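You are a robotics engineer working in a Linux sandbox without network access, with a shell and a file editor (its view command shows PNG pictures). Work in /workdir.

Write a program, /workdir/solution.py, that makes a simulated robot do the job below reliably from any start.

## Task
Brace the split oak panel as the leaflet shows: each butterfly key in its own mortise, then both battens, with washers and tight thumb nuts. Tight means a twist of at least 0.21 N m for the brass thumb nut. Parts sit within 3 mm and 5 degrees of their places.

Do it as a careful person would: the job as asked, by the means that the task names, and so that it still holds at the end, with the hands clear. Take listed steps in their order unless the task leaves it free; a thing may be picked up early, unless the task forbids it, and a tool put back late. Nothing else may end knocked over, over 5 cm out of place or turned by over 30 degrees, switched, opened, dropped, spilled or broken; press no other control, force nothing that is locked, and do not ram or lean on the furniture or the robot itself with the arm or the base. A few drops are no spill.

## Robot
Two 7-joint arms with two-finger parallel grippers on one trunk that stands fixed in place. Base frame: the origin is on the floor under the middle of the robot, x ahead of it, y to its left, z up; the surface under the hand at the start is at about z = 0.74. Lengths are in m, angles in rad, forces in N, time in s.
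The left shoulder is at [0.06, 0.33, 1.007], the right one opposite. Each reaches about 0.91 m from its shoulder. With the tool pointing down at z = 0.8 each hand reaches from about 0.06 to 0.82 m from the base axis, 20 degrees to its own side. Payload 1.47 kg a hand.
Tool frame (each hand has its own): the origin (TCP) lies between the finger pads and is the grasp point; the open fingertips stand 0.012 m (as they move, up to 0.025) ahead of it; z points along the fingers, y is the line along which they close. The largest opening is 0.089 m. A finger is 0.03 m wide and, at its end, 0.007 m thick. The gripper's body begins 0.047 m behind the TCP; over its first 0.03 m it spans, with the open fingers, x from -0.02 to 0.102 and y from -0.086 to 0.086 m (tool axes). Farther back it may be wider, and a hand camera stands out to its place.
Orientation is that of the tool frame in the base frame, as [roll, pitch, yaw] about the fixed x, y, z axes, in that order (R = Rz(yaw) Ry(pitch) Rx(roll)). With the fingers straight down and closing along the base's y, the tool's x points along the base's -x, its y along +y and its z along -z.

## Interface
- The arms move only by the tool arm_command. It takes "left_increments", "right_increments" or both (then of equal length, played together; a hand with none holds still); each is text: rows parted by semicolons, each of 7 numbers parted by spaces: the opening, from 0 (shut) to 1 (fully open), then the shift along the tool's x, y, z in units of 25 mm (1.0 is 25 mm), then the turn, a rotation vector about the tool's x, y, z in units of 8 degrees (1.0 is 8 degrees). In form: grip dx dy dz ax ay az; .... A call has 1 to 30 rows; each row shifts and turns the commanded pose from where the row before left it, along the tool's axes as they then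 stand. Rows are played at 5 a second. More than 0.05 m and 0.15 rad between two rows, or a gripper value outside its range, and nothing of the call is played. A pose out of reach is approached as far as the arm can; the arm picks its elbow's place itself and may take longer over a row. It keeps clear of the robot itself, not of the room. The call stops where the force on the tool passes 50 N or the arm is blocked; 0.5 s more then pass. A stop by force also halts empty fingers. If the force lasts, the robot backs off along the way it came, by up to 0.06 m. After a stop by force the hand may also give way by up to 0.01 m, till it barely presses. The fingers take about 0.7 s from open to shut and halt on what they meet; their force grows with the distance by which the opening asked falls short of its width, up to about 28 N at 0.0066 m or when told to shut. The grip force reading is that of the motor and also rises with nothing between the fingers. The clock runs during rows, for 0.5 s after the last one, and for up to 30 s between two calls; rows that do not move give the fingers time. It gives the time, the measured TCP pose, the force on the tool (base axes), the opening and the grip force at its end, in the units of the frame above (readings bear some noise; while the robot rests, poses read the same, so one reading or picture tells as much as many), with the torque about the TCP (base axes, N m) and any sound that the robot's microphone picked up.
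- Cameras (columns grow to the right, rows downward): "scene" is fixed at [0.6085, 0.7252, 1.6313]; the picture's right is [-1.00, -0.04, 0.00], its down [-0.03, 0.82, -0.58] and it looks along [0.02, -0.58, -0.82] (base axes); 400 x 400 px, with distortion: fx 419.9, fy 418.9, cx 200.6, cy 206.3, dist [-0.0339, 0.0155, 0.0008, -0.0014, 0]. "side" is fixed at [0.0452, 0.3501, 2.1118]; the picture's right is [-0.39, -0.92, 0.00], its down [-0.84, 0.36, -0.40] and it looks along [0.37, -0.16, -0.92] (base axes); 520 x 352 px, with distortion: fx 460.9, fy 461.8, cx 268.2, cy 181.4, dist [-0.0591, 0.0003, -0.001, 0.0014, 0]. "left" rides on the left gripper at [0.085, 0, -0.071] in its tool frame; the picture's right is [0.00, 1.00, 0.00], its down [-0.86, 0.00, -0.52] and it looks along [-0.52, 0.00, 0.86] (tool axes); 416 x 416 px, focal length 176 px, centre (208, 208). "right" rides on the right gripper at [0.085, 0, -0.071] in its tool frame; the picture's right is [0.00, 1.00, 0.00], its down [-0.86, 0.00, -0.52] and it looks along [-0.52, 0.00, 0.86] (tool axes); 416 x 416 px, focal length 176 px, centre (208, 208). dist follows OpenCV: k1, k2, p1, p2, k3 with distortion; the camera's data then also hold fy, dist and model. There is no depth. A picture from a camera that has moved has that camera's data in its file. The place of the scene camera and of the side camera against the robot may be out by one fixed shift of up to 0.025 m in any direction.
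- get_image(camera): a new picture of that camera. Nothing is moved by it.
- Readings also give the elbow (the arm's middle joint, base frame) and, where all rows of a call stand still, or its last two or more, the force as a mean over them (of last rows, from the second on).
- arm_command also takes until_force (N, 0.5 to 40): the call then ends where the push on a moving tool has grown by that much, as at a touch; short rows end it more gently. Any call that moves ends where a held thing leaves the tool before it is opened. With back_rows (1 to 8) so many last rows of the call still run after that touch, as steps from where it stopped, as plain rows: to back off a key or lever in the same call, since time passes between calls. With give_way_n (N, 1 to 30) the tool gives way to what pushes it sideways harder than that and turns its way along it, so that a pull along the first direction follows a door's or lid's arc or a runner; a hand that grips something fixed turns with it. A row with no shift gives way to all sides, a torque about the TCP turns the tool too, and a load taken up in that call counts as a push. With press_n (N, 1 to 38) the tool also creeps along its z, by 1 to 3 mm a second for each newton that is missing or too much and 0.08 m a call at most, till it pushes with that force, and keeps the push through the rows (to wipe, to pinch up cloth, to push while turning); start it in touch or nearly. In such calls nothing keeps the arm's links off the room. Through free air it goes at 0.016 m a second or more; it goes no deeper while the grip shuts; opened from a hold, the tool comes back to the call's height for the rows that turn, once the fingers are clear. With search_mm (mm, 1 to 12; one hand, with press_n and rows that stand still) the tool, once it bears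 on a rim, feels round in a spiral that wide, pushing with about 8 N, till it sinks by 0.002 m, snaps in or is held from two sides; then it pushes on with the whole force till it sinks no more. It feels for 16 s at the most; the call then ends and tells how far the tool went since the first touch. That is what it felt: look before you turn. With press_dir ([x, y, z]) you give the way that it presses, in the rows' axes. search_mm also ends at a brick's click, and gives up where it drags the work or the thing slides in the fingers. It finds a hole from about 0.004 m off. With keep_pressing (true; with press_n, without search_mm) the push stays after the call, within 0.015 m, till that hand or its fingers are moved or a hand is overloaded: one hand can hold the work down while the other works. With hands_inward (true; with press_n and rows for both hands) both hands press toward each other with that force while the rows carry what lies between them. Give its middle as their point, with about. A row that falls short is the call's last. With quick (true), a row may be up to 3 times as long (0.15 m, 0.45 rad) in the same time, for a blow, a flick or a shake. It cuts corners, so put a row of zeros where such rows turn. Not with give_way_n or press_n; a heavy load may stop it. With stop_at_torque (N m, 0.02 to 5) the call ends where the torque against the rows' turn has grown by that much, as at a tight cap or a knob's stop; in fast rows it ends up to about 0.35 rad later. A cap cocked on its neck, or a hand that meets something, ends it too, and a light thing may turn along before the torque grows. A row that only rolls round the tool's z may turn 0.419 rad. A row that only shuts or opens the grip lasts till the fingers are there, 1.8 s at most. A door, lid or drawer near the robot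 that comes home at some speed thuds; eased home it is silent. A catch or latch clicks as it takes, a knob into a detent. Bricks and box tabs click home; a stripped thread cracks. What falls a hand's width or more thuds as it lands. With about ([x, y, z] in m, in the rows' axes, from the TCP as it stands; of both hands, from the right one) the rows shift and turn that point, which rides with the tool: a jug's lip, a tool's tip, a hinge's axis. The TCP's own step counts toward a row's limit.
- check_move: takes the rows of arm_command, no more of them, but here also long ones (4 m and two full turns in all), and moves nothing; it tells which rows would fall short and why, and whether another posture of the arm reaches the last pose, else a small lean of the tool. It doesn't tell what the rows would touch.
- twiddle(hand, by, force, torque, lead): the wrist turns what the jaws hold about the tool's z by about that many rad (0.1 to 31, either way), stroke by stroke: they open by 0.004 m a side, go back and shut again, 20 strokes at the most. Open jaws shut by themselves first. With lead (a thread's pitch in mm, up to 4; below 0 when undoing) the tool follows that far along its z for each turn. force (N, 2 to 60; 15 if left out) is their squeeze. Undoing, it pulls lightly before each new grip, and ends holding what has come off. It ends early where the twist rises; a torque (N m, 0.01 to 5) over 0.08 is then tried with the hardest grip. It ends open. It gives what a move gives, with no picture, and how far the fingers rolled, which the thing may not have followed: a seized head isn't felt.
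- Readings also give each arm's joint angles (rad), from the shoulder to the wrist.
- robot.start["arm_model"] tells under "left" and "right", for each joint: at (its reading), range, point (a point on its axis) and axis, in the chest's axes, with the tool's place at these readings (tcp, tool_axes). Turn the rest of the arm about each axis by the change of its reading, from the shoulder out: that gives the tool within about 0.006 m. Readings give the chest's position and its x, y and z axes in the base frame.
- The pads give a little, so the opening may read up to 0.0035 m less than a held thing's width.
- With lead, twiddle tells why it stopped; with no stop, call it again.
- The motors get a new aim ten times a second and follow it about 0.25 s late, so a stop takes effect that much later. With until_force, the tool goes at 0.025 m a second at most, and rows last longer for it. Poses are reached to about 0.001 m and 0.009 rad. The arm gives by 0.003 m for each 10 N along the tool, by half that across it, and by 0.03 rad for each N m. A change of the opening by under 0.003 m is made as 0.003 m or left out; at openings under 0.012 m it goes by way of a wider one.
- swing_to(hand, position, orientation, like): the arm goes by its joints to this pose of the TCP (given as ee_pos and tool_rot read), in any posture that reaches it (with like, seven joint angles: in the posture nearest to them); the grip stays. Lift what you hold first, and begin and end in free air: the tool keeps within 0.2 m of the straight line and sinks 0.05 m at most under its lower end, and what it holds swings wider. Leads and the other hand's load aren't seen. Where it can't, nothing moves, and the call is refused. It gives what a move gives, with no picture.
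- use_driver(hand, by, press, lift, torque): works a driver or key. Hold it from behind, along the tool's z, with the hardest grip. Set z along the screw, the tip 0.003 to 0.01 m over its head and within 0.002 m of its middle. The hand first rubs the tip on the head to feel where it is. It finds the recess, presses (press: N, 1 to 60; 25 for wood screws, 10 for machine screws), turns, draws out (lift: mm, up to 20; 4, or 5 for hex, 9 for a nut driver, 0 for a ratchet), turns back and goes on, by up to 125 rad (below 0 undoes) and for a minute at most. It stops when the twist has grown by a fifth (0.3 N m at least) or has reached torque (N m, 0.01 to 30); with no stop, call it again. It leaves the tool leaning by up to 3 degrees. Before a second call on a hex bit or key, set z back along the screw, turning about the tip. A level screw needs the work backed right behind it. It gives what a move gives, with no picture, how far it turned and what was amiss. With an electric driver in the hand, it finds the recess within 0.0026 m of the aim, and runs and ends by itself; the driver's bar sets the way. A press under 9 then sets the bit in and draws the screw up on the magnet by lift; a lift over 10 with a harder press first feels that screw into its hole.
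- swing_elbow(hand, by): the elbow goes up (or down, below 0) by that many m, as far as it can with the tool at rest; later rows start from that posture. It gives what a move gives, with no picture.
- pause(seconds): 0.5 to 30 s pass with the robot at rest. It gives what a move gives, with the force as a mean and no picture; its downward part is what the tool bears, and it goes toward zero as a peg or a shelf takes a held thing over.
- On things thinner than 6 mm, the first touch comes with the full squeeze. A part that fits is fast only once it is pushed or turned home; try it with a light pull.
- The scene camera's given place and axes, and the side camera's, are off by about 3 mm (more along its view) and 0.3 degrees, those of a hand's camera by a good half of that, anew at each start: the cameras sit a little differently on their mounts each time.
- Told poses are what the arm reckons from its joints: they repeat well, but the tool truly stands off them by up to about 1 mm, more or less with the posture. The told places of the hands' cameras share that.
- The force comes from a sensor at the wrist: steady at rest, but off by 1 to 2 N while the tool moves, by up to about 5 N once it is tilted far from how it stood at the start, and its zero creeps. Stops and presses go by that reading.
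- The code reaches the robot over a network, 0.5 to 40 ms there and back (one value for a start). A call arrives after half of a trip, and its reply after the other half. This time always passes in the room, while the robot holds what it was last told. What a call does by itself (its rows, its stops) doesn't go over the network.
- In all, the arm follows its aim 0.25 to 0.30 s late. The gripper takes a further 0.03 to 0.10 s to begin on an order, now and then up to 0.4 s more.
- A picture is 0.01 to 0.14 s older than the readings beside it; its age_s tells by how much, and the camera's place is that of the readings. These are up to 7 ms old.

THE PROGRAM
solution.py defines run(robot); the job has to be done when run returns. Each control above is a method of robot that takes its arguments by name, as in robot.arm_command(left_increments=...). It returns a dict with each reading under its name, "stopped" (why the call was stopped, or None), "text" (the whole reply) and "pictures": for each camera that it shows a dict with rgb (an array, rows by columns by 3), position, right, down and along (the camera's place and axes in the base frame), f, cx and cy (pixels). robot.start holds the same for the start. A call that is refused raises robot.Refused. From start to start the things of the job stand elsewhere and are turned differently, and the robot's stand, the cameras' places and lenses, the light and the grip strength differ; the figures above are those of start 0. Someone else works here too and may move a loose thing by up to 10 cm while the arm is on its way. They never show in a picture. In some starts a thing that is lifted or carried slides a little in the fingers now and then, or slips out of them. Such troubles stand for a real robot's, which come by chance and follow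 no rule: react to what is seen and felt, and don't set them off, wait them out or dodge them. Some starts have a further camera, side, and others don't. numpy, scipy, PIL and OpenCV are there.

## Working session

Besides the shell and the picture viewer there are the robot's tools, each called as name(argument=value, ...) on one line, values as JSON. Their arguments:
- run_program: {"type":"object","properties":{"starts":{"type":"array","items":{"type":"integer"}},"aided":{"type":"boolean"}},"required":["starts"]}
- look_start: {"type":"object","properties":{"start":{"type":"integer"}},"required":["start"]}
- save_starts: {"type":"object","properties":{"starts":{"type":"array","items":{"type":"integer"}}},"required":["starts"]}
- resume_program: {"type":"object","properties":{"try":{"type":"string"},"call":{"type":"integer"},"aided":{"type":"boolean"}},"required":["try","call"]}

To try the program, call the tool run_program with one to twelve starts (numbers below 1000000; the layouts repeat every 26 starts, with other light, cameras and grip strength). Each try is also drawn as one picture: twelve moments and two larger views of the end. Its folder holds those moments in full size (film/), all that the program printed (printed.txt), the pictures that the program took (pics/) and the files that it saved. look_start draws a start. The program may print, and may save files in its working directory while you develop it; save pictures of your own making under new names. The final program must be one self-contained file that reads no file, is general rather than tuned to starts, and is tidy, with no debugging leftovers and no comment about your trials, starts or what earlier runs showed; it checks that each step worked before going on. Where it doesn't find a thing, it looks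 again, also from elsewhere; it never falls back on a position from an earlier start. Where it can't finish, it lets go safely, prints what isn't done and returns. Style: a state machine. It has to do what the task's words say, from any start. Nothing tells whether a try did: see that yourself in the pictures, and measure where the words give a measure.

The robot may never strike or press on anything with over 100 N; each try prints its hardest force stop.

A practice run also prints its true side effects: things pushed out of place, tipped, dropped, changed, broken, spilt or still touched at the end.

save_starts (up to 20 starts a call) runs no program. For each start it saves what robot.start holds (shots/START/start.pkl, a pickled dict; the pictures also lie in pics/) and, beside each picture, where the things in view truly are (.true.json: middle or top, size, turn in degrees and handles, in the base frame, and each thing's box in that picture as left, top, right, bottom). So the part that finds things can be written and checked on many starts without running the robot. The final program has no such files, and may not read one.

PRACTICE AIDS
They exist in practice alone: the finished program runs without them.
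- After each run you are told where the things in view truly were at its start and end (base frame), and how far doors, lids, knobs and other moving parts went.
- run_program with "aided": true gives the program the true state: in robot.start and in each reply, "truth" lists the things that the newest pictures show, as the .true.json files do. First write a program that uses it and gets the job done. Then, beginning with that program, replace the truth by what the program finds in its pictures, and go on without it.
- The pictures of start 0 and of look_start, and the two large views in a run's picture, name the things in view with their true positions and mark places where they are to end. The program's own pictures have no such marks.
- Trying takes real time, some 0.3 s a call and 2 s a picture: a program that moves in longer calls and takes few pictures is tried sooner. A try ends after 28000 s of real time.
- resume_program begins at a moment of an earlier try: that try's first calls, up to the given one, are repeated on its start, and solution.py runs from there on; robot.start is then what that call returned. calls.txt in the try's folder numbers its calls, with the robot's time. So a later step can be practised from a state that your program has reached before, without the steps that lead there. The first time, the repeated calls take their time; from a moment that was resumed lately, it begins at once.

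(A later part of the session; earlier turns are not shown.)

```bash
cd /workdir; cat src/c_panel.py src/d_parts.py src/e_hands.py
```

```text
# --------------------------------------------------------------------------- the panel

def panel_edges(open_mortises):
    """The panel's rim and its empty mortises, in a frame on the middle of its top."""
    points, normals = along_edges(rectangle(*PANEL_SIZE), 0.0, 0.006, margin=0.045)
    for key in open_mortises:
        more, outward = along_edges(mortise(key), 0.0, 0.005, margin=0.002)
        points, normals = np.vstack([points, more]), np.vstack([normals, -outward])
    return Edges(points, normals, np.tile(UP, (len(points), 1)), 0.005)


def studs(panel):
    """A level frame on the top of each stud."""
    return [panel @ flat(sx * STUD_X, sy * STUD_Y, STUD_HEIGHT) for sy in (-1, 1) for sx in (1, -1)]


def find_panel(view):
    """Search a picture for the oak board with its four mortises; its frame, or None."""
    grid = Grid.around((0.60, 0.10), 0.50, 0.70, 0.004)
    z = TABLE_Z + PANEL_HEIGHT
    warmth, seen = view.from_above(view.rgb[..., 0] - view.rgb[..., 2], grid, z)
    low, high = np.percentile(warmth[seen], [40, 98])
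    oak = np.where(seen, np.clip((warmth - (low + high) / 2) / (high - low) * 4, -1, 1), 0).astype(np.float32)
    patch = Grid.around((0, 0), 0.24, 0.24, grid.cell)
    guesses = []
    for yaw in np.radians(np.arange(-90, 90, 3)):
        template = patch.paint([turned(rectangle(*np.add(PANEL_SIZE, 0.07)), yaw)], -1.0)
        patch.paint([turned(rectangle(*PANEL_SIZE), yaw)], 1.0, template)
        patch.paint([turned(mortise(key), yaw) for key in KEYS], -1.0, template)
        _, score, _, (column, row) = cv2.minMaxLoc(cv2.filter2D(oak, -1, template, borderType=cv2.BORDER_CONSTANT))
        guesses.append((score, yaw, *grid.place(row, column)))
    _, yaw, x, y = max(guesses)
    fits = [fit_pose([view], panel_edges(KEYS), flat(x, y, z, yaw + turn), (0.01, 0.01, 0.003, 0.004, 0.004, 0.05),
                     (6, 4, 2.5), faint=0.6) for turn in (0.0, math.pi)]
    best = max(fits, key=lambda fit: fit.match)
    if best.match < 0.8 or best.seen < 0.5:
        return None
    return flat(*best.frame[:3, 3], heading(best.frame))


def calibrate(views, panel, open_mortises):
    """Fit the camera's true mount and the panel's frame to pictures taken at different wrist angles."""
    edges = panel_edges(open_mortises)
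    spread = np.array([0.003] * 3 + [0.006] * 3 + [0.01, 0.01, 0.003, 0.05, 1.0])
    values = np.zeros(11)      # the mount's error, the panel's shift and turn, and how far edges look displaced

    def unpack(v):
        return CAMERA_MOUNT @ pose(v[:3], v[3:6]), panel @ flat(*v[6:10])

    for reach in (7, 4, 2.5):
        mount, frame = unpack(values)
        for view in views:
            view.mount = mount
        found = [find_edges(view, edges, frame, reach) for view in views]
        weights = np.concatenate([edge_weights(sharpness, 0.6) for _, _, sharpness in found])

        def residuals(v):
            mount, frame = unpack(v)
            points = apply(frame, edges.points)
            return np.concatenate([np.sum((view.project(points, view.tool @ mount) - pixels) * across, axis=1)
                                   for view, (pixels, across, _) in zip(views, found)]) + v[10], weights

        values = solve(residuals, values, spread)
    errors = np.abs(residuals(values)[0][weights > 0])
    if len(errors) < 150 or np.median(errors) > 0.6:
        return None
    return unpack(values)


def panel_corners(panel, margin=0.0):
    rim = rectangle(*np.add(PANEL_SIZE, 2 * margin))
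    return apply(panel, np.vstack([at_height(rim, 0.0), at_height(rim, -PANEL_HEIGHT)]))


# --------------------------------------------------------------------------- the leaflet

def leaflet_corners(leaflet):
    """The leaflet stands like a tent; its frame lies mid-way along its front edge, x pointing into it."""
    width = (-LEAFLET_WIDTH / 2, LEAFLET_WIDTH / 2)
    return apply(leaflet, np.vstack([box_corners((0.0, LEAFLET_DEPTH), width, (0.0,)),
                                     box_corners((LEAFLET_LEAN,), width, (LEAFLET_HEIGHT,))]))


def find_leaflet(views, panel):
    """Search for the long white edge where the leaflet meets the table; its frame, or None."""
    grid = Grid.around(panel[:2, 3], 0.5, 0.5, 0.003)
    total, count = 0.0, 0.01
    for view in views:
        light, seen = view.from_above(view.rgb[..., 2], grid, TABLE_Z)
        white = ramp(light / np.percentile(light[seen], 30), 1.8, 2.6)
        total, count = total + np.where(seen, 2 * white - 1, 0), count + seen
    white = (total / count).astype(np.float32)
    patch = Grid.around((0, 0), 0.27, 0.27, grid.cell)
    guesses = []
    for yaw in np.radians(np.arange(-30, 31)):
        front = patch.paint([turned(rectangle(0.03, LEAFLET_WIDTH + 0.08), yaw)])
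        paper = patch.paint([turned(rectangle(0.015, LEAFLET_WIDTH) + [0.0075, 0.0], yaw)])
        template = paper / paper.sum() - front * (1 - paper) / np.sum(front * (1 - paper))
        _, score, _, (column, row) = cv2.minMaxLoc(cv2.filter2D(white, -1, template, borderType=cv2.BORDER_CONSTANT))
        guesses.append((score, yaw, *grid.place(row, column)))
    score, yaw, x, y = max(guesses)
    return flat(x, y, TABLE_Z, yaw) @ flat(-grid.cell, 0.0, 0.0) if score > 1.0 else None
# --------------------------------------------------------------------------- the loose parts

@dataclass(eq=False)
class Part:
    shape: Shape
    frame: np.ndarray
    score: float = 0.0

    @property
    def position(self):
        return self.frame[:2, 3]

    @property
    def footprint(self):
        return apply(self.frame, at_height(outline(self.shape), 0.0))[:, :2]


def likeness(kind, contrast):
    """How well a tint, taken against the ground round it, suits the top of a part of this kind."""
    light, red, yellow = np.moveaxis(contrast, -1, 0)
    if kind == "key":
        return (ramp(red + 0.3 * light, 0.02, 0.07) * ramp(light, 0.65, 0.45)
                * ramp(red, 0.45, 0.3) * ramp(yellow, 0.5, 0.35))
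    if kind == "batten":
        return ramp(light, 0.2, 0.45) * ramp(yellow, 0.5, 0.35) * ramp(yellow, -0.1, 0.0)
    if kind == "washer":
        return ramp(light, 0.35, 0.7) * ramp(yellow, 0.0, -0.08)
    return ramp(yellow + 0.5 * light, 0.3, 0.5) * ramp(yellow, -0.1, 0.03) * ramp(red, 0.45, 0.3)


def evidence(views, kind, grid, z):
    """Blend the views on the plane z: likeness, and the edges' directions as doubled angles."""
    total, weights = np.zeros((grid.rows, grid.columns, 3), np.float32), 0.0
    for view in views:
        tint, seen = view.from_above(view.tint, grid, z)
        ground, _ = view.from_above(view.ground, grid, z)
        down, across = (cv2.Sobel(tint * np.float32([1, 2, 0.7]), -1, *order, scale=1 / 8) for order in ((0, 1), (1, 0)))
        a, b, c = (np.sum(p * q, axis=2) for p, q in ((down, down), (down, across), (across, across)))
        strength = a + c + (grid.cell * 9) ** 2
        rays = unit(grid.points(z) - view.camera[:3, 3])
        weight = (cv2.erode(seen.astype(np.uint8), None) * rays[..., 2] ** 4).astype(np.float32)[..., None]
        total += weight * np.dstack([likeness(kind, tint - ground), (a - c) / strength, 2 * b / strength])
        weights = weights + weight
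    return total / (weights + 0.01)


def template(shape, yaw, cell):
    """What `evidence` shows of a part's top: like inside and unlike round it, with edges between."""
    reach = cell * math.ceil((math.hypot(shape.length, shape.width) / 2 + 0.008) / cell)
    fine = Grid.around((0, 0), reach + cell / 3, reach + cell / 3, cell / 3)
    top = fine.paint([turned(outline(shape), yaw)])
    fine.paint([turned(circle(shape.bore) + middle, yaw) for middle in bores(shape)], 0.0, top)
    solid = top.astype(np.uint8)
    depth = (cv2.distanceTransform(solid, cv2.DIST_L2, 5) - cv2.distanceTransform(1 - solid, cv2.DIST_L2, 5)) * fine.cell
    inside, outside = (depth > 0.001) & (depth < 0.008), (depth < -0.001) & (depth > -0.007)
    down, across = np.gradient(cv2.GaussianBlur(top, (0, 0), 1.5))
    slope = np.hypot(down, across) + 1e-9
    layers = np.dstack([inside / inside.sum() - outside / outside.sum(),
                        (down ** 2 - across ** 2) / slope / slope.sum(), 2 * down * across / slope / slope.sum()])
    return 9 * cv2.resize(layers.astype(np.float32), None, fx=1 / 3, fy=1 / 3, interpolation=cv2.INTER_AREA)


def match(views, shapes, grid, base=TABLE_Z):
    """Where parts of these shapes, all of one kind, may lie on the level `base`: best first, none overlapping."""
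    layers = cv2.split(evidence(views, shapes[0].kind, grid, base + shapes[0].height))
    found = []
    for shape in shapes:
        yaws = np.linspace(0, math.pi, 1 if shape.round else round(shape.length / grid.cell), endpoint=False)
        best, best_yaw = np.zeros_like(layers[0]), np.zeros_like(layers[0])
        for yaw in yaws:
            like, *edge = (cv2.filter2D(layer, -1, kernel, borderType=cv2.BORDER_CONSTANT)
                           for layer, kernel in zip(layers, cv2.split(template(shape, yaw, grid.cell))))
            score = np.sqrt(np.maximum(like, 0) * np.maximum(sum(edge), 0))
            best_yaw[score > best], best = yaw, np.maximum(score, best)
        for row, column in zip(*np.nonzero((best == cv2.dilate(best, np.ones((9, 9)))) & (best > 0.25))):
            found.append(Part(shape, flat(*grid.place(row, column), base, best_yaw[row, column]), best[row, column]))
    kept = []
    for part in sorted(found, key=lambda part: -part.score):
        if not any(overlap(part, other) for other in kept):
            kept.append(part)
    return kept


def overlap(part, other):
    hulls = [cv2.convexHull(np.float32(each.footprint * 1000)) for each in (part, other)]
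    return cv2.intersectConvexConvex(*hulls)[0] > 0.15 * min(map(cv2.contourArea, hulls))


@lru_cache(maxsize=None)
def part_edges(shape, spacing=0.003):
    """A part's rims, bores and upright corners. Of a bevel, the middle makes the outline."""
    def ring(diameter):
        return circle(diameter, round(math.pi * diameter / spacing) + 2)

    def add(points, normals, others, crease):
        pieces.append((points, *np.broadcast_arrays(normals, others, points)[:2], np.full(len(points), crease)))

    pieces = []
    body = ring(shape.length) if shape.round else outline(shape)
    rims = [(body, shape.collar, -1, shape.bevel), (body, shape.height, 1, shape.bevel)]
    rims += [(ring(shape.bore)[::-1] + middle, z, cap, 0.0)
             for middle in bores(shape) for z, cap in ((0.0, -1), (shape.height, 1))]
    for (rim, z, cap, bevel), crease in product(rims, (False, True)):
        margin = 0.002 if bevel and not shape.round else 0.0
        points, normals = along_edges(rim, z - cap * bevel * (1 if crease else 0.5), spacing, margin)
        add(points - normals * bevel * (0 if crease else 0.5), normals, cap * UP, crease)
    if shape.collar:        # its rim shows only from underneath
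        points, normals = along_edges(ring(COLLAR_WIDTH), 0.0005, spacing)
        add(points, unit(normals - 0.3 * UP), -UP, True)
    sides = along_edges(body, 0.0, 1.0)[1]
    levels = np.arange(shape.collar + 0.004, shape.height - 0.003, spacing)
    for corner, before, after in zip(body, np.roll(sides, 1, axis=0), sides):
        if np.cross(before, after)[2] > 0:
            add(np.array([[*corner, z] for z in levels]), before, after, False)
    points, normals, others, creases = map(np.concatenate, zip(*pieces))
    return Edges(points, normals, others, spacing * 0.7, creases)


def solid(part, grow=0.0):
    """The corners of a convex body round a part."""
    rim = outline(part.shape)
    rim = rim + grow * np.sign(rim)
    return apply(part.frame, np.vstack([at_height(rim, 0.0), at_height(rim, part.shape.height)]))


def bare_table(views, panel, grid):
    """For each cell, how surely it shows the bare wood of the table that the panel lies on."""
    around = apply(panel, along_edges(rectangle(*np.add(PANEL_SIZE, 0.14)), -PANEL_HEIGHT, 0.004)[0])
    total, weights = 0.0, 0.02
    for view in views:
        samples = view.sample(view.ground, view.project(around))[view.sees(around)]
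        if len(samples) >= 20:
            tint, seen = view.from_above(view.tint, grid, TABLE_Z)
            bare = np.all(np.abs(tint - np.median(samples, axis=0)) < [0.55, 0.06, 0.13], axis=2)
            weight = seen * unit(grid.points(TABLE_Z) - view.camera[:3, 3])[..., 2] ** 4
            total, weights = total + weight * bare, weights + weight
    return cv2.medianBlur(np.float32(np.zeros((grid.rows, grid.columns)) + total / weights), 5)
# --------------------------------------------------------------------------- the arms

FINGERS_DOWN = np.diag([-1.0, 1.0, -1.0, 1.0])
WRIST_TURN_LIMIT = 2.6
ROW_SHIFT, ROW_TURN = 0.025, math.radians(8)        # the units of a row


class Setback(Exception):
    """A step did not work out; the job looks again and carries on from what it finds."""


def tool_pose(position, yaw, tilt=0.0):
    """Fingers down, the camera's side facing yaw + pi; a tilt about the closing line raises the camera."""
    return flat(*position, yaw) @ FINGERS_DOWN @ pose(turn=(0.0, tilt, 0.0))


def yaw_and_lean(tool):
    """Split an orientation into a turn about the vertical and, after it, a lean about a level axis."""
    axis = np.cross([0.0, 0.0, -1.0], tool[:3, 2])
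    lean = unit(axis) * math.atan2(np.linalg.norm(axis), -tool[2, 2])
    return heading(pose(turn=-lean) @ tool @ FINGERS_DOWN), lean


def wrist(hand, tool):
    """The wrist's distance from the shoulder, and the last joint's turn from the middle of its range."""
    x, y, z = (tool[:3, 3] - SHOULDER[hand]) @ tool[:3, :3]
    return math.hypot(z - WRIST_BACK, math.hypot(x, y) - WRIST_OFFSET), math.atan2(y, x)


def in_reach(hand, tool, slack=0.0):
    distance, turn = wrist(hand, tool)
    return WRIST_NEAREST - 0.04 < distance < WRIST_REACH + slack and abs(turn) < WRIST_TURN_LIMIT + 10 * slack


def bearing(hand, point):
    return math.atan2(point[1] - SHOULDER[hand][1], point[0] - SHOULDER[hand][0])


def between(hand, start, goal, shift=0.04, turn=0.13, start_turn=None):
    """Poses on the straight way from start to goal; the wrist goes round the way its joint allows."""
    (yaw0, lean0), (yaw1, lean1) = yaw_and_lean(start), yaw_and_lean(goal)
    start_turn = wrist(hand, start)[1] if start_turn is None else start_turn
    expected = wrist(hand, goal)[1] - start_turn + bearing(hand, goal[:3, 3]) - bearing(hand, start[:3, 3])
    swing = wrap(yaw1 - yaw0)
    if abs(swing) > 0.25:
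        swing = expected + wrap(swing - expected)
    way = goal[:3, 3] - start[:3, 3]
    count = max(1, math.ceil(max(np.linalg.norm(way) / shift, math.hypot(swing, np.linalg.norm(lean1 - lean0)) / turn)))
    return [pose(start[:3, 3] + way * share, lean0 + (lean1 - lean0) * share) @ flat(0, 0, 0, yaw0 + swing * share)
            @ FINGERS_DOWN for share in np.arange(1, count + 1) / count]


class Hand:
    """One arm with its gripper and camera."""

    def __init__(self, robot, name, readings):
        self.robot, self.name, self.readings = robot, name, readings
        self.grip = min(1.0, self.opening / MAX_OPENING)
        self.mount = CAMERA_MOUNT
        self.held_width = 0.0
        self.held = None            # the part between the fingers, with its frame in the tool's

    def read(self, what):
        return np.array(self.readings[f"{self.name}_{what}"], float)

    @property
    def tool(self):
        return pose(self.read("ee_pos"), Rotation.from_euler("xyz", self.read("tool_rot")).as_rotvec())

    @property
    def opening(self):
        return float(self.read("grip_width"))

    @property
    def turn(self):
        return SIDE[self.name] * self.read("joint angles")[6]

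    def call(self, control, **arguments):
        try:
            reply = getattr(self.robot, control)(**arguments)
        except self.robot.Refused as refusal:
            raise Setback(f"{control} was refused: {refusal}") from refusal
        self.readings.update(reply)
        return reply

    def look(self):
        picture = self.call("get_image", camera=self.name)["pictures"][self.name]
        return View(picture, self.tool, self.opening, self.mount)

    def play(self, steps, **options):
        """Play steps (shift and turn in the tool's axes); why the arm stopped early, or None."""
        for first in range(0, len(steps), 30):
            rows = [[self.grip, *np.divide(step[:3], ROW_SHIFT), *np.divide(step[3:], ROW_TURN)]
                    for step in steps[first:first + 30]]
            text = ";".join(" ".join(f"{value:.5f}" for value in row) for row in rows)
            stopped = self.call("arm_command", **{f"{self.name}_increments": text}, **options)["stopped"]
            if stopped:
                return stopped
        return None

    def steps_through(self, goals):
        here, turn, steps = self.tool, self.turn, []
        for goal in goals:
            for there in between(self.name, here, goal, start_turn=turn):
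                step = np.linalg.inv(here) @ there
                steps.append(np.r_[step[:3, 3], Rotation.from_matrix(step[:3, :3]).as_rotvec()])
                here = there
            turn = None
        return steps

    def miss(self, goal):
        error = np.linalg.inv(self.tool) @ goal
        return np.linalg.norm(error[:3, 3]), Rotation.from_matrix(error[:3, :3]).magnitude()

    def go(self, *goals, opening=None):
        """Move through free air by way of these poses."""
        if opening is not None:
            self.grip = min(1.0, opening / MAX_OPENING)
        stopped = self.play(self.steps_through(goals) + [np.zeros(6)])
        if not stopped and 0.005 < self.miss(goals[-1])[0] < 0.05:
            stopped = self.play(self.steps_through(goals[-1:]))
        distance, angle = self.miss(goals[-1])
        if stopped or distance > 0.008 or angle > 0.05:
            raise Setback(f"the {self.name} hand did not get where it was sent ({stopped or 'out of reach'})")

    def raise_elbow(self):
        """The elbow drifts sideways as the arm works, and would in the end wind the shoulder up to its stops."""
        _, lift, swivel, *_ = self.read("joint angles")
        if abs(math.sin(lift) * math.sin(swivel)) > 0.2:
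            self.call("swing_elbow", hand=self.name, by=0.2)

    def settle(self, goal, within=0.0003, tries=4):
        """Go to a pose close by and nudge till the tool stands over it; the joints move in small jumps."""
        self.go(goal)
        for _ in range(tries):
            tool = self.tool
            error, twist = goal[:3, 3] - tool[:3, 3], Rotation.from_matrix(goal[:3, :3] @ tool[:3, :3].T).as_rotvec()
            if np.linalg.norm(error[:2]) < within and abs(error[2]) < 0.001 and abs(twist[2]) < 0.007:
                break
            self.play([0.6 * np.r_[error @ tool[:3, :3], twist @ tool[:3, :3]]])

    def feel(self, rise, force, shift=0.004):
        """Move straight up or down till something pushes back; whether something did."""
        count = max(1, math.ceil(abs(rise) / shift))
        step = np.r_[self.tool[2, :3] * rise / count, 0.0, 0.0, 0.0]
        touched = self.play([step] * count, until_force=force) is not None
        self.check_hold()
        return touched

    def check_hold(self):
        if self.held and abs(self.opening - self.held_width) > 0.003:
            raise Setback(f"the {self.held.shape.name} slipped from the {self.name} hand")

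    def press(self, force, rows=4, **options):
        """Push straight down with this force."""
        return self.play([np.zeros(6)] * rows, press_n=force,
                         press_dir=[round(float(v), 4) for v in -self.tool[2, :3]], **options)

    def roll(self, angle, **options):
        """Turn about the tool's own axis, clockwise as seen from above; why the arm stopped early, or None."""
        count = math.ceil(abs(angle) / 0.41)
        return self.play([np.r_[np.zeros(5), angle / count]] * count, **options) if abs(angle) > 0.05 else None

    def open_to(self, opening):
        self.grip = min(1.0, opening / MAX_OPENING)
        self.play([np.zeros(6)])


def overhead(hand, spot, height):
    """A pose whose camera looks down on a spot of the table from this height, with the fingers out of the way."""
    yaw = bearing(hand, spot)
    for tilt, outward in ((0.54, 0.0), (0.35, 0.0), (0.15, 0.0), (0.0, 0.03), (0.0, 0.08), (0.0, 0.13)):
        tool = tool_pose((0.0, 0.0, 0.0), yaw + math.pi, tilt)
        tool[:3, 3] = apply(flat(*spot[:2], TABLE_Z + height, yaw), np.array([outward, 0.0, 0.0])) - (tool @ CAMERA_MOUNT)[:3, 3]
        if wrist(hand, tool)[0] > WRIST_NEAREST:
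            break
    return tool
```

```bash
cd /workdir; cat src/f_plan.py src/f_search.py
```

```text
# --------------------------------------------------------------------------- room to move

WORK_AREA = Grid.around((0.60, 0.10), 0.50, 0.80, 0.002)
MARGINS = (0.002, 0.004, 0.008, 0.014)


def filled(blocks, spacing):
    """Points all through six-sided blocks, each given by its eight corners."""
    clouds = []
    for block in blocks:
        cloud = block.reshape(2, 2, 2, 3)
        for axis in range(3):
            low, high = np.take(cloud, 0, axis), np.take(cloud, 1, axis)
            count = 1 + math.ceil(np.linalg.norm(high - low, axis=-1).max() / spacing)
            cloud = np.linspace(low, high, count, axis=axis)
        clouds.append(cloud.reshape(-1, 3))
    return np.vstack(clouds)


@lru_cache(maxsize=None)
def finger_points(opening_mm):
    return filled(finger_blocks(opening_mm / 1000), 0.008)


BODY_POINTS = filled(BODY_BLOCKS, 0.02)


def underside(shape):
    return filled([box_corners(*np.outer((shape.length, shape.width, 0.0), (-0.5, 0.5)))], 0.008)


class Relief:
    """How high things stand over each cell of the work area."""

    def __init__(self, panel, leaflet, parts, bare):
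        self.bare = bare
        heights = np.full((WORK_AREA.rows, WORK_AREA.columns), TABLE_Z, np.float32)
        mat = rectangle(*np.add(PANEL_SIZE, 2 * CRADLE_MARGIN))
        bodies = [panel_corners(panel)[:4], apply(panel, at_height(mat, MAT_HEIGHT - PANEL_HEIGHT))]
        bodies += [apply(panel, at_height(rectangle(BLOCK_LENGTH, BLOCK_LENGTH) + corner - np.sign(corner) * BLOCK_LENGTH / 2,
                                          BLOCK_HEIGHT - PANEL_HEIGHT)) for corner in mat]
        bodies += [apply(stud, at_height(circle(0.007), 0.0)) for stud in studs(panel)]
        bodies += [apply(part.frame, at_height(outline(part.shape), part.shape.height)) for part in parts]
        for top in sorted(bodies, key=lambda top: top[:, 2].max()):
            WORK_AREA.paint([top], top[:, 2].max(), heights)
        if leaflet is not None:
            x, y, _ = np.moveaxis(apply(np.linalg.inv(leaflet), WORK_AREA.points(TABLE_Z)), -1, 0)
            tent = ramp(x, -0.006, LEAFLET_LEAN - 0.006) * LEAFLET_HEIGHT * (np.abs(y) < LEAFLET_WIDTH / 2 + 0.005)
            wall = x > LEAFLET_DEPTH + 0.005        # the leaflet stands with its back to a wall
            heights = np.maximum(heights, TABLE_Z + tent + wall).astype(np.float32)
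        self.heights, self.grown = heights, {}
        self.floor = cv2.erode(heights, np.ones((3, 3)))

    def over(self, points, margin):
        """How far each point is above the highest thing within the margin round it."""
        if margin not in self.grown:
            size = 2 * round(margin / WORK_AREA.cell) + 1
            self.grown[margin] = cv2.dilate(self.heights, cv2.getStructuringElement(cv2.MORPH_ELLIPSE, (size, size)))
        return points[:, 2] - WORK_AREA.values(self.grown[margin], points)

    def crowding(self, tool, opening):
        """The cost of the things round the gripper at this pose; endless where it would touch one."""
        fingers, body = apply(tool, finger_points(round(opening * 1000))), apply(tool, BODY_POINTS)
        cost = 0.0
        for margin, price in zip(MARGINS, (math.inf, 0.5, 0.15, 0.04)):
            if self.over(fingers, margin).min() < 0.0 or self.over(body, 2 * margin + 0.004).min() < 0.006:
                cost = price
                break
        low = fingers[fingers[:, 2] < TABLE_Z + 0.02]
        return cost + (0.5 * np.mean(1 - WORK_AREA.values(self.bare, low)) if len(low) else 0.0)

    def headroom(self, tool, points):
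        """How far the tool has to rise for these points of it to pass well over everything."""
        places = apply(tool, points)
        foreign = TABLE_Z + 0.02 * (1 - WORK_AREA.values(self.bare, places)) - places[:, 2]
        return 0.015 + max(-self.over(places, 0.02).min(), foreign.max())

    def route(self, hand, goal, opening):
        """Poses that take a hand up, across and down to the goal, no higher than they need to be."""
        points = [finger_points(round(width * 1000)) for width in (hand.opening, opening)] + [BODY_POINTS]
        if hand.held:
            points.append(apply(hand.held.frame, underside(hand.held.shape)))
        points, start, routes = np.vstack(points), hand.tool, []
        stride = 0.025 if hand.held else 0.04
        straight = between(hand.name, start, goal, 0.01, start_turn=hand.turn)
        for back in (0.0, 0.07, 0.14, 0.22):
            via = flat(-back, 0.0, 0.0) @ straight[len(straight) // 2]
            path = [start, *between(hand.name, start, via, stride, start_turn=hand.turn),
                    *between(hand.name, via, goal, stride)]
            level = max(tool[2, 3] + self.headroom(tool, points) for tool in path)
            path = [raised(tool, max(level - tool[2, 3], 0.0)) for tool in path]
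            distances = [wrist(hand.name, tool)[0] for tool in path]
            strain = max(max(distances) - WRIST_REACH, WRIST_NEAREST - min(distances), 0.0)
            routes.append((6 * level + back + 20 * strain, path))
        return min(routes, key=lambda route: route[0])[1] + [goal]

    def free_spots(self, radius):
        """Places on the bare table with this much room round them."""
        free = (self.bare > 0.5) & (self.heights < TABLE_Z + 0.001)
        room = cv2.distanceTransform(free.astype(np.uint8), cv2.DIST_L2, 5) * WORK_AREA.cell
        return WORK_AREA.points(TABLE_Z)[::10, ::10][room[::10, ::10] > radius]


# --------------------------------------------------------------------------- grips

TILTS = (0.0, 0.07, -0.07, 0.14, -0.14, 0.21, 0.30, -0.25, 0.40, 0.50, 0.60, 0.70, 0.80, 0.90)
ROLLS = (0.0, 0.12, -0.12, 0.24, -0.24)
FITTING_TILT = 0.15         # a part is fitted with the tool at least this upright
HOVER = 0.05


@dataclass(frozen=True)
class Hold:
    """A way to hold a part, in the part's frame."""
    yaw: float
    width: float
    tip: float              # the height of the fingers' lowest corner
    edge: float             # the most that a tilted fingertip may rise at the part's middle
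    along: float = 0.0
    fits: bool = True       # whether the part can be fitted while held so

    def tool(self, tilt, roll=0.0):
        """The tool's pose: tilted about its closing line, then rolled about the level line across it."""
        sign = 1 if tilt >= 0 else -1
        slope = abs(math.tan(tilt)) + 1e-6
        inset = min(FINGER_HALF_WIDTH * math.cos(tilt), (self.edge - self.tip) * (1 / slope - slope) / 2)
        tip = self.tip if roll == 0 else 0.002 + (self.width / 2 + 0.016) * abs(roll)
        corner = flat(self.along, 0.0, tip, self.yaw) @ pose((sign * inset, 0.0, 0.0), (roll, 0.0, 0.0))
        return corner @ tool_pose((0.0, 0.0, 0.0), 0.0, tilt) @ pose((sign * FINGER_HALF_WIDTH, 0.0, -fingertip(self.width)))


def holds(shape):
    if shape.round:
        tip, edge = (0.0012, 0.006) if shape is WASHER else (0.003, 0.013)
        return [Hold(yaw, shape.width, tip, edge) for yaw in np.radians(np.arange(0, 360, 15))]
    if shape is BATTEN:
        return [Hold(yaw, shape.width, 0.005, 0.016, along, abs(along) < 0.03)
                for yaw in (0.0, math.pi) for along in (0.0, -0.02, 0.02, -0.05, 0.05)]
    across = shape.waist + (shape.width - shape.waist) * FINGER_HALF_WIDTH / (shape.length / 2)
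    return [hold for yaw in (0.0, math.pi) for hold in (
        Hold(yaw + math.pi / 2, shape.length, 0.012, 0.020),
        Hold(yaw + math.pi / 2, shape.length, 0.004, 0.018, fits=False),
        Hold(yaw, across, 0.004, 0.018, fits=False))]


def same_ways(shape, frame):
    """The frames in which a part looks just as it does in this one."""
    turns = np.radians(np.arange(0, 360, 15 if shape.round else 180))
    return [frame @ flat(0.0, 0.0, 0.0, turn) for turn in turns]


def posture_cost(name, tool):
    """Endless out of reach; else it grows toward the limits of the arm."""
    if not (in_reach(name, tool) and in_reach(name, raised(tool, HOVER), slack=0.006)):
        return math.inf
    distance, turn = wrist(name, tool)
    return 0.15 * float(ramp(distance, WRIST_REACH - 0.03, WRIST_REACH)) + 0.03 * abs(turn) + 0.2 * max(abs(turn) - 2.0, 0.0)


def best_landing(name, shape, held, frames, relief, opening):
    """The cheapest of these frames to set a part down in, held so in the tool's frame: (cost, frame)."""
    options = [(math.inf, None)]
    for frame in frames:
        tool = frame @ np.linalg.inv(held)
        cost = posture_cost(name, tool)
        if cost < min(option[0] for option in options):
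            options.append((cost + relief.crowding(tool, opening), frame))
    return min(options, key=lambda option: option[0])


@dataclass
class Grip:
    hand: str
    hold: Hold
    tilt: float
    roll: float
    opening: float          # of the fingers as they go down round the part
    cost: float
    place: object = None    # where the part goes straight to; without one it is first set down in easy reach


def best_grip(part, relief, places, panel, names=tuple(SIDE)):
    """The cheapest way to pick a part up, for one of these places if it can go there at once; or None."""
    best = Grip("", None, 0.0, 0.0, 0.0, math.inf)
    for roll, tilt, name, hold in product((0.0,) if part.shape.round else ROLLS, TILTS, names, holds(part.shape)):
        direct = hold.fits and roll == 0 and abs(tilt) < FITTING_TILT
        cost = abs(tilt) + abs(roll) * (1.5 + 20 * hold.width) + 4 * abs(hold.along) + 10 * hold.tip * (not direct)
        if cost + (not direct) >= best.cost:
            continue
        tool = part.frame @ hold.tool(tilt, roll)
        cost += posture_cost(name, tool)
        if cost + (not direct) >= best.cost:
            continue
        openings = [min(hold.width + play, MAX_OPENING) for play in (0.018, 0.011, 0.007)]
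        crowding, opening = min((relief.crowding(tool, opening) + price, opening)
                                for opening, price in zip(openings, (0.0, 0.2, 0.7)))
        options = [(1.0, None)]
        if direct and cost + crowding < best.cost:
            options += [(best_landing(name, part.shape, np.linalg.inv(hold.tool(tilt)),
                                      same_ways(part.shape, panel @ place.seat), relief,
                                      hold.width + RELEASE)[0] + place.price(name, panel), place)
                        for place in places]
        onward, place = min(options, key=lambda option: option[0])
        if cost + crowding + onward < best.cost:
            best = Grip(name, hold, tilt, roll, opening, cost + crowding + onward, place)
    return best if best.cost < math.inf else None


RELEASE = 0.010             # how much the fingers open to let go


# --------------------------------------------------------------------------- the leaflet's steps

@dataclass(eq=False)
class Place:
    """Where a part belongs, in the panel's frame."""
    name: str
    shape: Shape
    seat: np.ndarray        # the part's frame once it is home
    entry: float            # its height over the seat when it first meets the mortise's rim or the stud
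    slide: float = 0.0      # its height over the seat when it has been pushed as far as it goes
    done: bool = False
    tries: int = 0

    def price(self, name, panel):
        """A nut has to be turned with the tool upright, which takes more reach than setting it on."""
        if self.shape is not NUT:
            return 0.0
        x, y, z = (panel @ self.seat)[:3, 3]
        return posture_cost(name, tool_pose((x, y, z + 0.03), bearing(name, (x, y)) + math.pi))


def leaflet_steps():
    sides = {"first": -1, "second": 1}
    corners = {f"{end} stud of the {side} batten": (sx * STUD_X, sy * STUD_Y)
               for side, sy in sides.items() for end, sx in (("far", 1), ("near", -1))}
    on_washer = BATTEN.height + WASHER.height
    return [[Place(key.name, key, flat(0.0, MORTISE_Y[key], -MORTISE_DEPTH), MORTISE_DEPTH) for key in KEYS],
            [Place(f"{side} batten", BATTEN, flat(0.0, sy * STUD_Y, 0.0), STUD_HEIGHT) for side, sy in sides.items()],
            [Place(f"washer on the {name}", WASHER, flat(*xy, BATTEN.height), STUD_HEIGHT - BATTEN.height)
             for name, xy in corners.items()],
            [Place(f"thumb nut on the {name}", NUT, flat(*xy, on_washer), STUD_HEIGHT - on_washer,
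                   STUD_HEIGHT - on_washer - NUT_LEAD_IN) for name, xy in corners.items()]]
# --------------------------------------------------------------------------- parts that lie anyhow

class Palette:
    """The colours that the parts have in this light, learned from pictures of them."""
    BINS = np.array([24, 48, 48])
    LOWEST, STEP = np.float32([-2.6, -0.6, -1.1]), np.float32([0.15, 0.025, 0.04])

    def __init__(self):
        self.counts = {}

    def codes(self, view):
        cells = np.clip(((view.tint - view.cast - self.LOWEST) / self.STEP).astype(int), 0, self.BINS - 1)
        return np.ravel_multi_index(tuple(np.moveaxis(cells, -1, 0)), self.BINS)

    def count(self, codes):
        return np.bincount(codes, minlength=self.BINS.prod()).reshape(self.BINS).astype(np.float32)

    def learn(self, view, parts):
        codes = self.codes(view)
        for part in parts:
            if unit(view.camera[:3, 3] - part.frame[:3, 3])[2] > 0.55:
                inside = np.zeros_like(view.clear)
                for z in np.linspace(part.shape.collar, part.shape.height, 6):
                    rim = view.project(apply(part.frame, at_height(outline(part.shape), z)))
                    cv2.fillPoly(inside, [np.round(rim * 16).astype(np.int32)], 1, shift=4)
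                inside = cv2.erode(inside, np.ones((5, 5))) & view.clear
                self.counts[part.shape.kind] = self.counts.get(part.shape.kind, 0.0) + self.count(codes[inside > 0])

    def chances(self, views, kind):
        """For each pixel of these views, how likely it is to show a part of this kind."""
        codes = [self.codes(view) for view in views]
        own = gaussian_filter(self.counts[kind], (1.5, 1.0, 1.0))
        every = gaussian_filter(sum(self.count(code[view.clear > 0]) for code, view in zip(codes, views)), (1.0, 0.6, 0.6))
        own, every = own / (own.sum() + 1), every / every.sum()
        return [(own / (own + every + 1e-5)).ravel()[code] for code in codes]


def stances(shape):
    """The turns that bring a part from upright to each way in which it can stand."""
    quarter = math.pi / 2
    turns = [(0.0, 0.0, 0.0), (quarter, 0.0, 0.0)]
    turns += {"nut": [(2 * quarter, 0.0, 0.0)], "key": [(0.0, quarter, 0.0)]}.get(shape.kind, [])
    return [pose(turn=turn) for turn in turns]


class Silhouettes:
    """Rates poses of a part by how well its outline parts its own colour from the rest in some views."""

    def __init__(self, views, shape, palette):
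        self.views, self.shape = views, shape
        self.chances = palette.chances(views, shape.kind)
        edges = part_edges(shape, 0.018 if shape is BATTEN else 0.007)
        outer = ~edges.creases & (np.sum(edges.points[:, :2] * edges.normals[:, :2], axis=1) > 0)
        outer &= np.array([all(np.linalg.norm(point[:2] - middle) > shape.bore for middle in bores(shape)) for point in edges.points])
        self.points, self.faces = edges.points[outer], (edges.normals[outer], edges.others[outer])

    def rate(self, frames, blur):
        """From 0 to 1 for each frame; the blur, in metres, sets how near a miss still counts."""
        total, weights = 0.0, 0.05 * len(self.points)
        outward = unit(sum(self.faces))
        tangents = unit(np.cross(*self.faces)).T
        probes = np.vstack([self.points - outward * min(1.5 * blur, 0.004), self.points + outward * 2 * blur])
        probes = np.float32(np.column_stack([probes, np.ones(len(probes))]).T)
        for view, chance in zip(self.views, self.chances):
            local = np.float32((np.linalg.inv(view.camera) @ frames)[:, :3])
            eye = -np.einsum("nij,ni->nj", local[:, :, :3], local[:, :, 3])
            front, other = (eye @ faces.T > np.sum(faces * self.points, axis=1) for faces in self.faces)
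            weight = (front != other) * np.sqrt(np.maximum(1 - (unit(eye) @ tangents) ** 2, 0))
            x, y, depth = np.moveaxis(local @ probes, 1, 0)
            scale = np.float32(view.focal) / np.maximum(depth, 0.01)
            size = blur * view.focal / np.median(np.linalg.norm(eye, axis=1))
            layers = np.dstack([cv2.GaussianBlur(chance, (0, 0), size * 0.6), view.clear.astype(np.float32)])
            inner, outer = np.split(cv2.remap(layers, np.float32(view.centre[0] + x * scale), np.float32(view.centre[1] + y * scale), cv2.INTER_LINEAR), 2, axis=1)
            weight = weight * inner[..., 1] * outer[..., 1]
            total = total + np.sum(weight * inner[..., 0] * (1 - outer[..., 0]), axis=1)
            weights = weights + weight.sum(axis=1)
        return total / weights

    def spots(self, relief, grid):
        """The places on a grid where the views agree on the part's colour: the likeliest first."""
        points = grid.points(0.0)
        floor = WORK_AREA.values(relief.heights, points)
        best = 0.0
        for share in (0.4, 0.9):
            points[..., 2] = floor + share * self.shape.height
            pixels = [view.project(points) for view in self.views]
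            weights = [view.sample(view.clear, where, cv2.INTER_NEAREST) * unit(view.camera[:3, 3] - points)[..., 2] ** 2
                       for view, where in zip(self.views, pixels)]
            votes = sum(weight * view.sample(chance, where) for view, chance, where, weight in zip(self.views, self.chances, pixels, weights))
            best = np.maximum(best, votes / (sum(weights) + 0.1))
        heat = cv2.GaussianBlur(np.float32(best ** 2), (0, 0), self.shape.length / 4 / grid.cell)
        rows, columns = np.nonzero((heat == cv2.dilate(heat, np.ones((9, 9)))) & (heat > 0.02))
        order = np.argsort(-heat[rows, columns])
        return [grid.place(row, column) for row, column in zip(rows[order], columns[order])]

    def rest(self, frames, relief):
        """Let parts in these frames down, or up, till they touch what is under them."""
        points = self.points @ np.swapaxes(frames[..., :3, :3], -1, -2) + frames[..., None, :3, 3]
        frames[..., 2, 3] += np.max(WORK_AREA.values(relief.floor, points) - points[..., 2], axis=-1)

    def climb(self, spot, relief, stance=None):
        """Try many ways for the part to lie round a spot, level in a stance or else anyhow, and improve on the best."""
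        shape, random = self.shape, np.random.default_rng(1)
        level = stance is not None
        count, tries = (1500, 300) if level else (8000, 1600)
        turns = Rotation.from_rotvec(random.uniform(0, 2 * math.pi, (count, 1)) * UP)
        if not level:
            turns = turns * Rotation.from_euler("YX", random.uniform(-1, 1, (count, 2)) * [min(1.5, 0.1 / shape.length), math.pi])
        frames = np.tile(stance if level else np.eye(4), (count, 1, 1))
        frames[:, :3, :3] = turns.as_matrix() @ frames[:, :3, :3]
        frames[:, :2, 3] = spot + random.normal(size=(count, 2)) * (0.003 + shape.length / 10) - frames[:, :2, :3] @ shape.middle
        self.rest(frames, relief)
        scores = self.rate(frames, 0.004)
        radii = np.array([math.hypot(shape.width, shape.height), shape.length, shape.length]) / 2
        for keep, step in np.repeat([(150, 0.004), (75, 0.003), (40, 0.003), (20, 0.002), (10, 0.0014), (6, 0.001), (4, 0.0006)], 2, axis=0):
            frames = frames[np.argsort(-scores)[:int(keep)]]
            size = (len(frames), tries // len(frames) + 3)
            noise = random.normal(size=(*size, 6)) * step * (random.random((*size, 6)) < 0.6)
            noise[:, 0] = 0.0
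            turns = noise[..., 3:] / radii
            if level:
                turns = noise[..., 5:] / radii[2] * stance[2, :3]
            moves = np.tile(np.eye(4), (*size, 1, 1))
            moves[..., :3, :3] = Rotation.from_rotvec(turns.reshape(-1, 3)).as_matrix().reshape(*size, 3, 3)
            moves[..., :3, 3] = noise[..., :3] + shape.middle - moves[..., :3, :3] @ shape.middle
            children = frames[:, None] @ moves
            if level or step > 0.0025:
                self.rest(children, relief)
            rated = self.rate(children.reshape(-1, 4, 4), max(step, 0.0012)).reshape(size)
            frames, scores = children[np.arange(len(frames)), rated.argmax(axis=1)], rated.max(axis=1)
        return Part(shape, frames[scores.argmax()], scores.max())

    def search(self, spot, relief):
        """The part's likeliest pose round a spot. Its inner edges decide between poses of like outline."""
        shape, found = self.shape, []
        guesses = [self.climb(spot, relief, stance) for stance in stances(shape)] + [self.climb(spot, relief)]
        level = [True] * (len(guesses) - 1) + [False] * 2
        guesses.append(Part(shape, guesses[-1].frame @ pose(2 * shape.middle, (math.pi, 0.0, 0.0)), guesses[-1].score))
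        for guess, even in zip(guesses, level):
            if guess.score > 0.7 * max(other.score for other in guesses):
                spread = (0.002, 0.002, 0.002, *(0.002 + 0.1 * (np.abs(guess.frame[2, :3]) if even else np.ones(3))))
                fit = fit_pose(self.views, part_edges(shape), guess.frame, spread, (4, 3, 2))
                score = self.rate(fit.frame[None], 0.0012)[0]
                found.append((fit.match + 0.5 * score + 0.07 * even, Part(shape, fit.frame, score * fit.match), fit.match, score, even))
        self.found = found
        return max(found, key=lambda each: each[0])[1]
```

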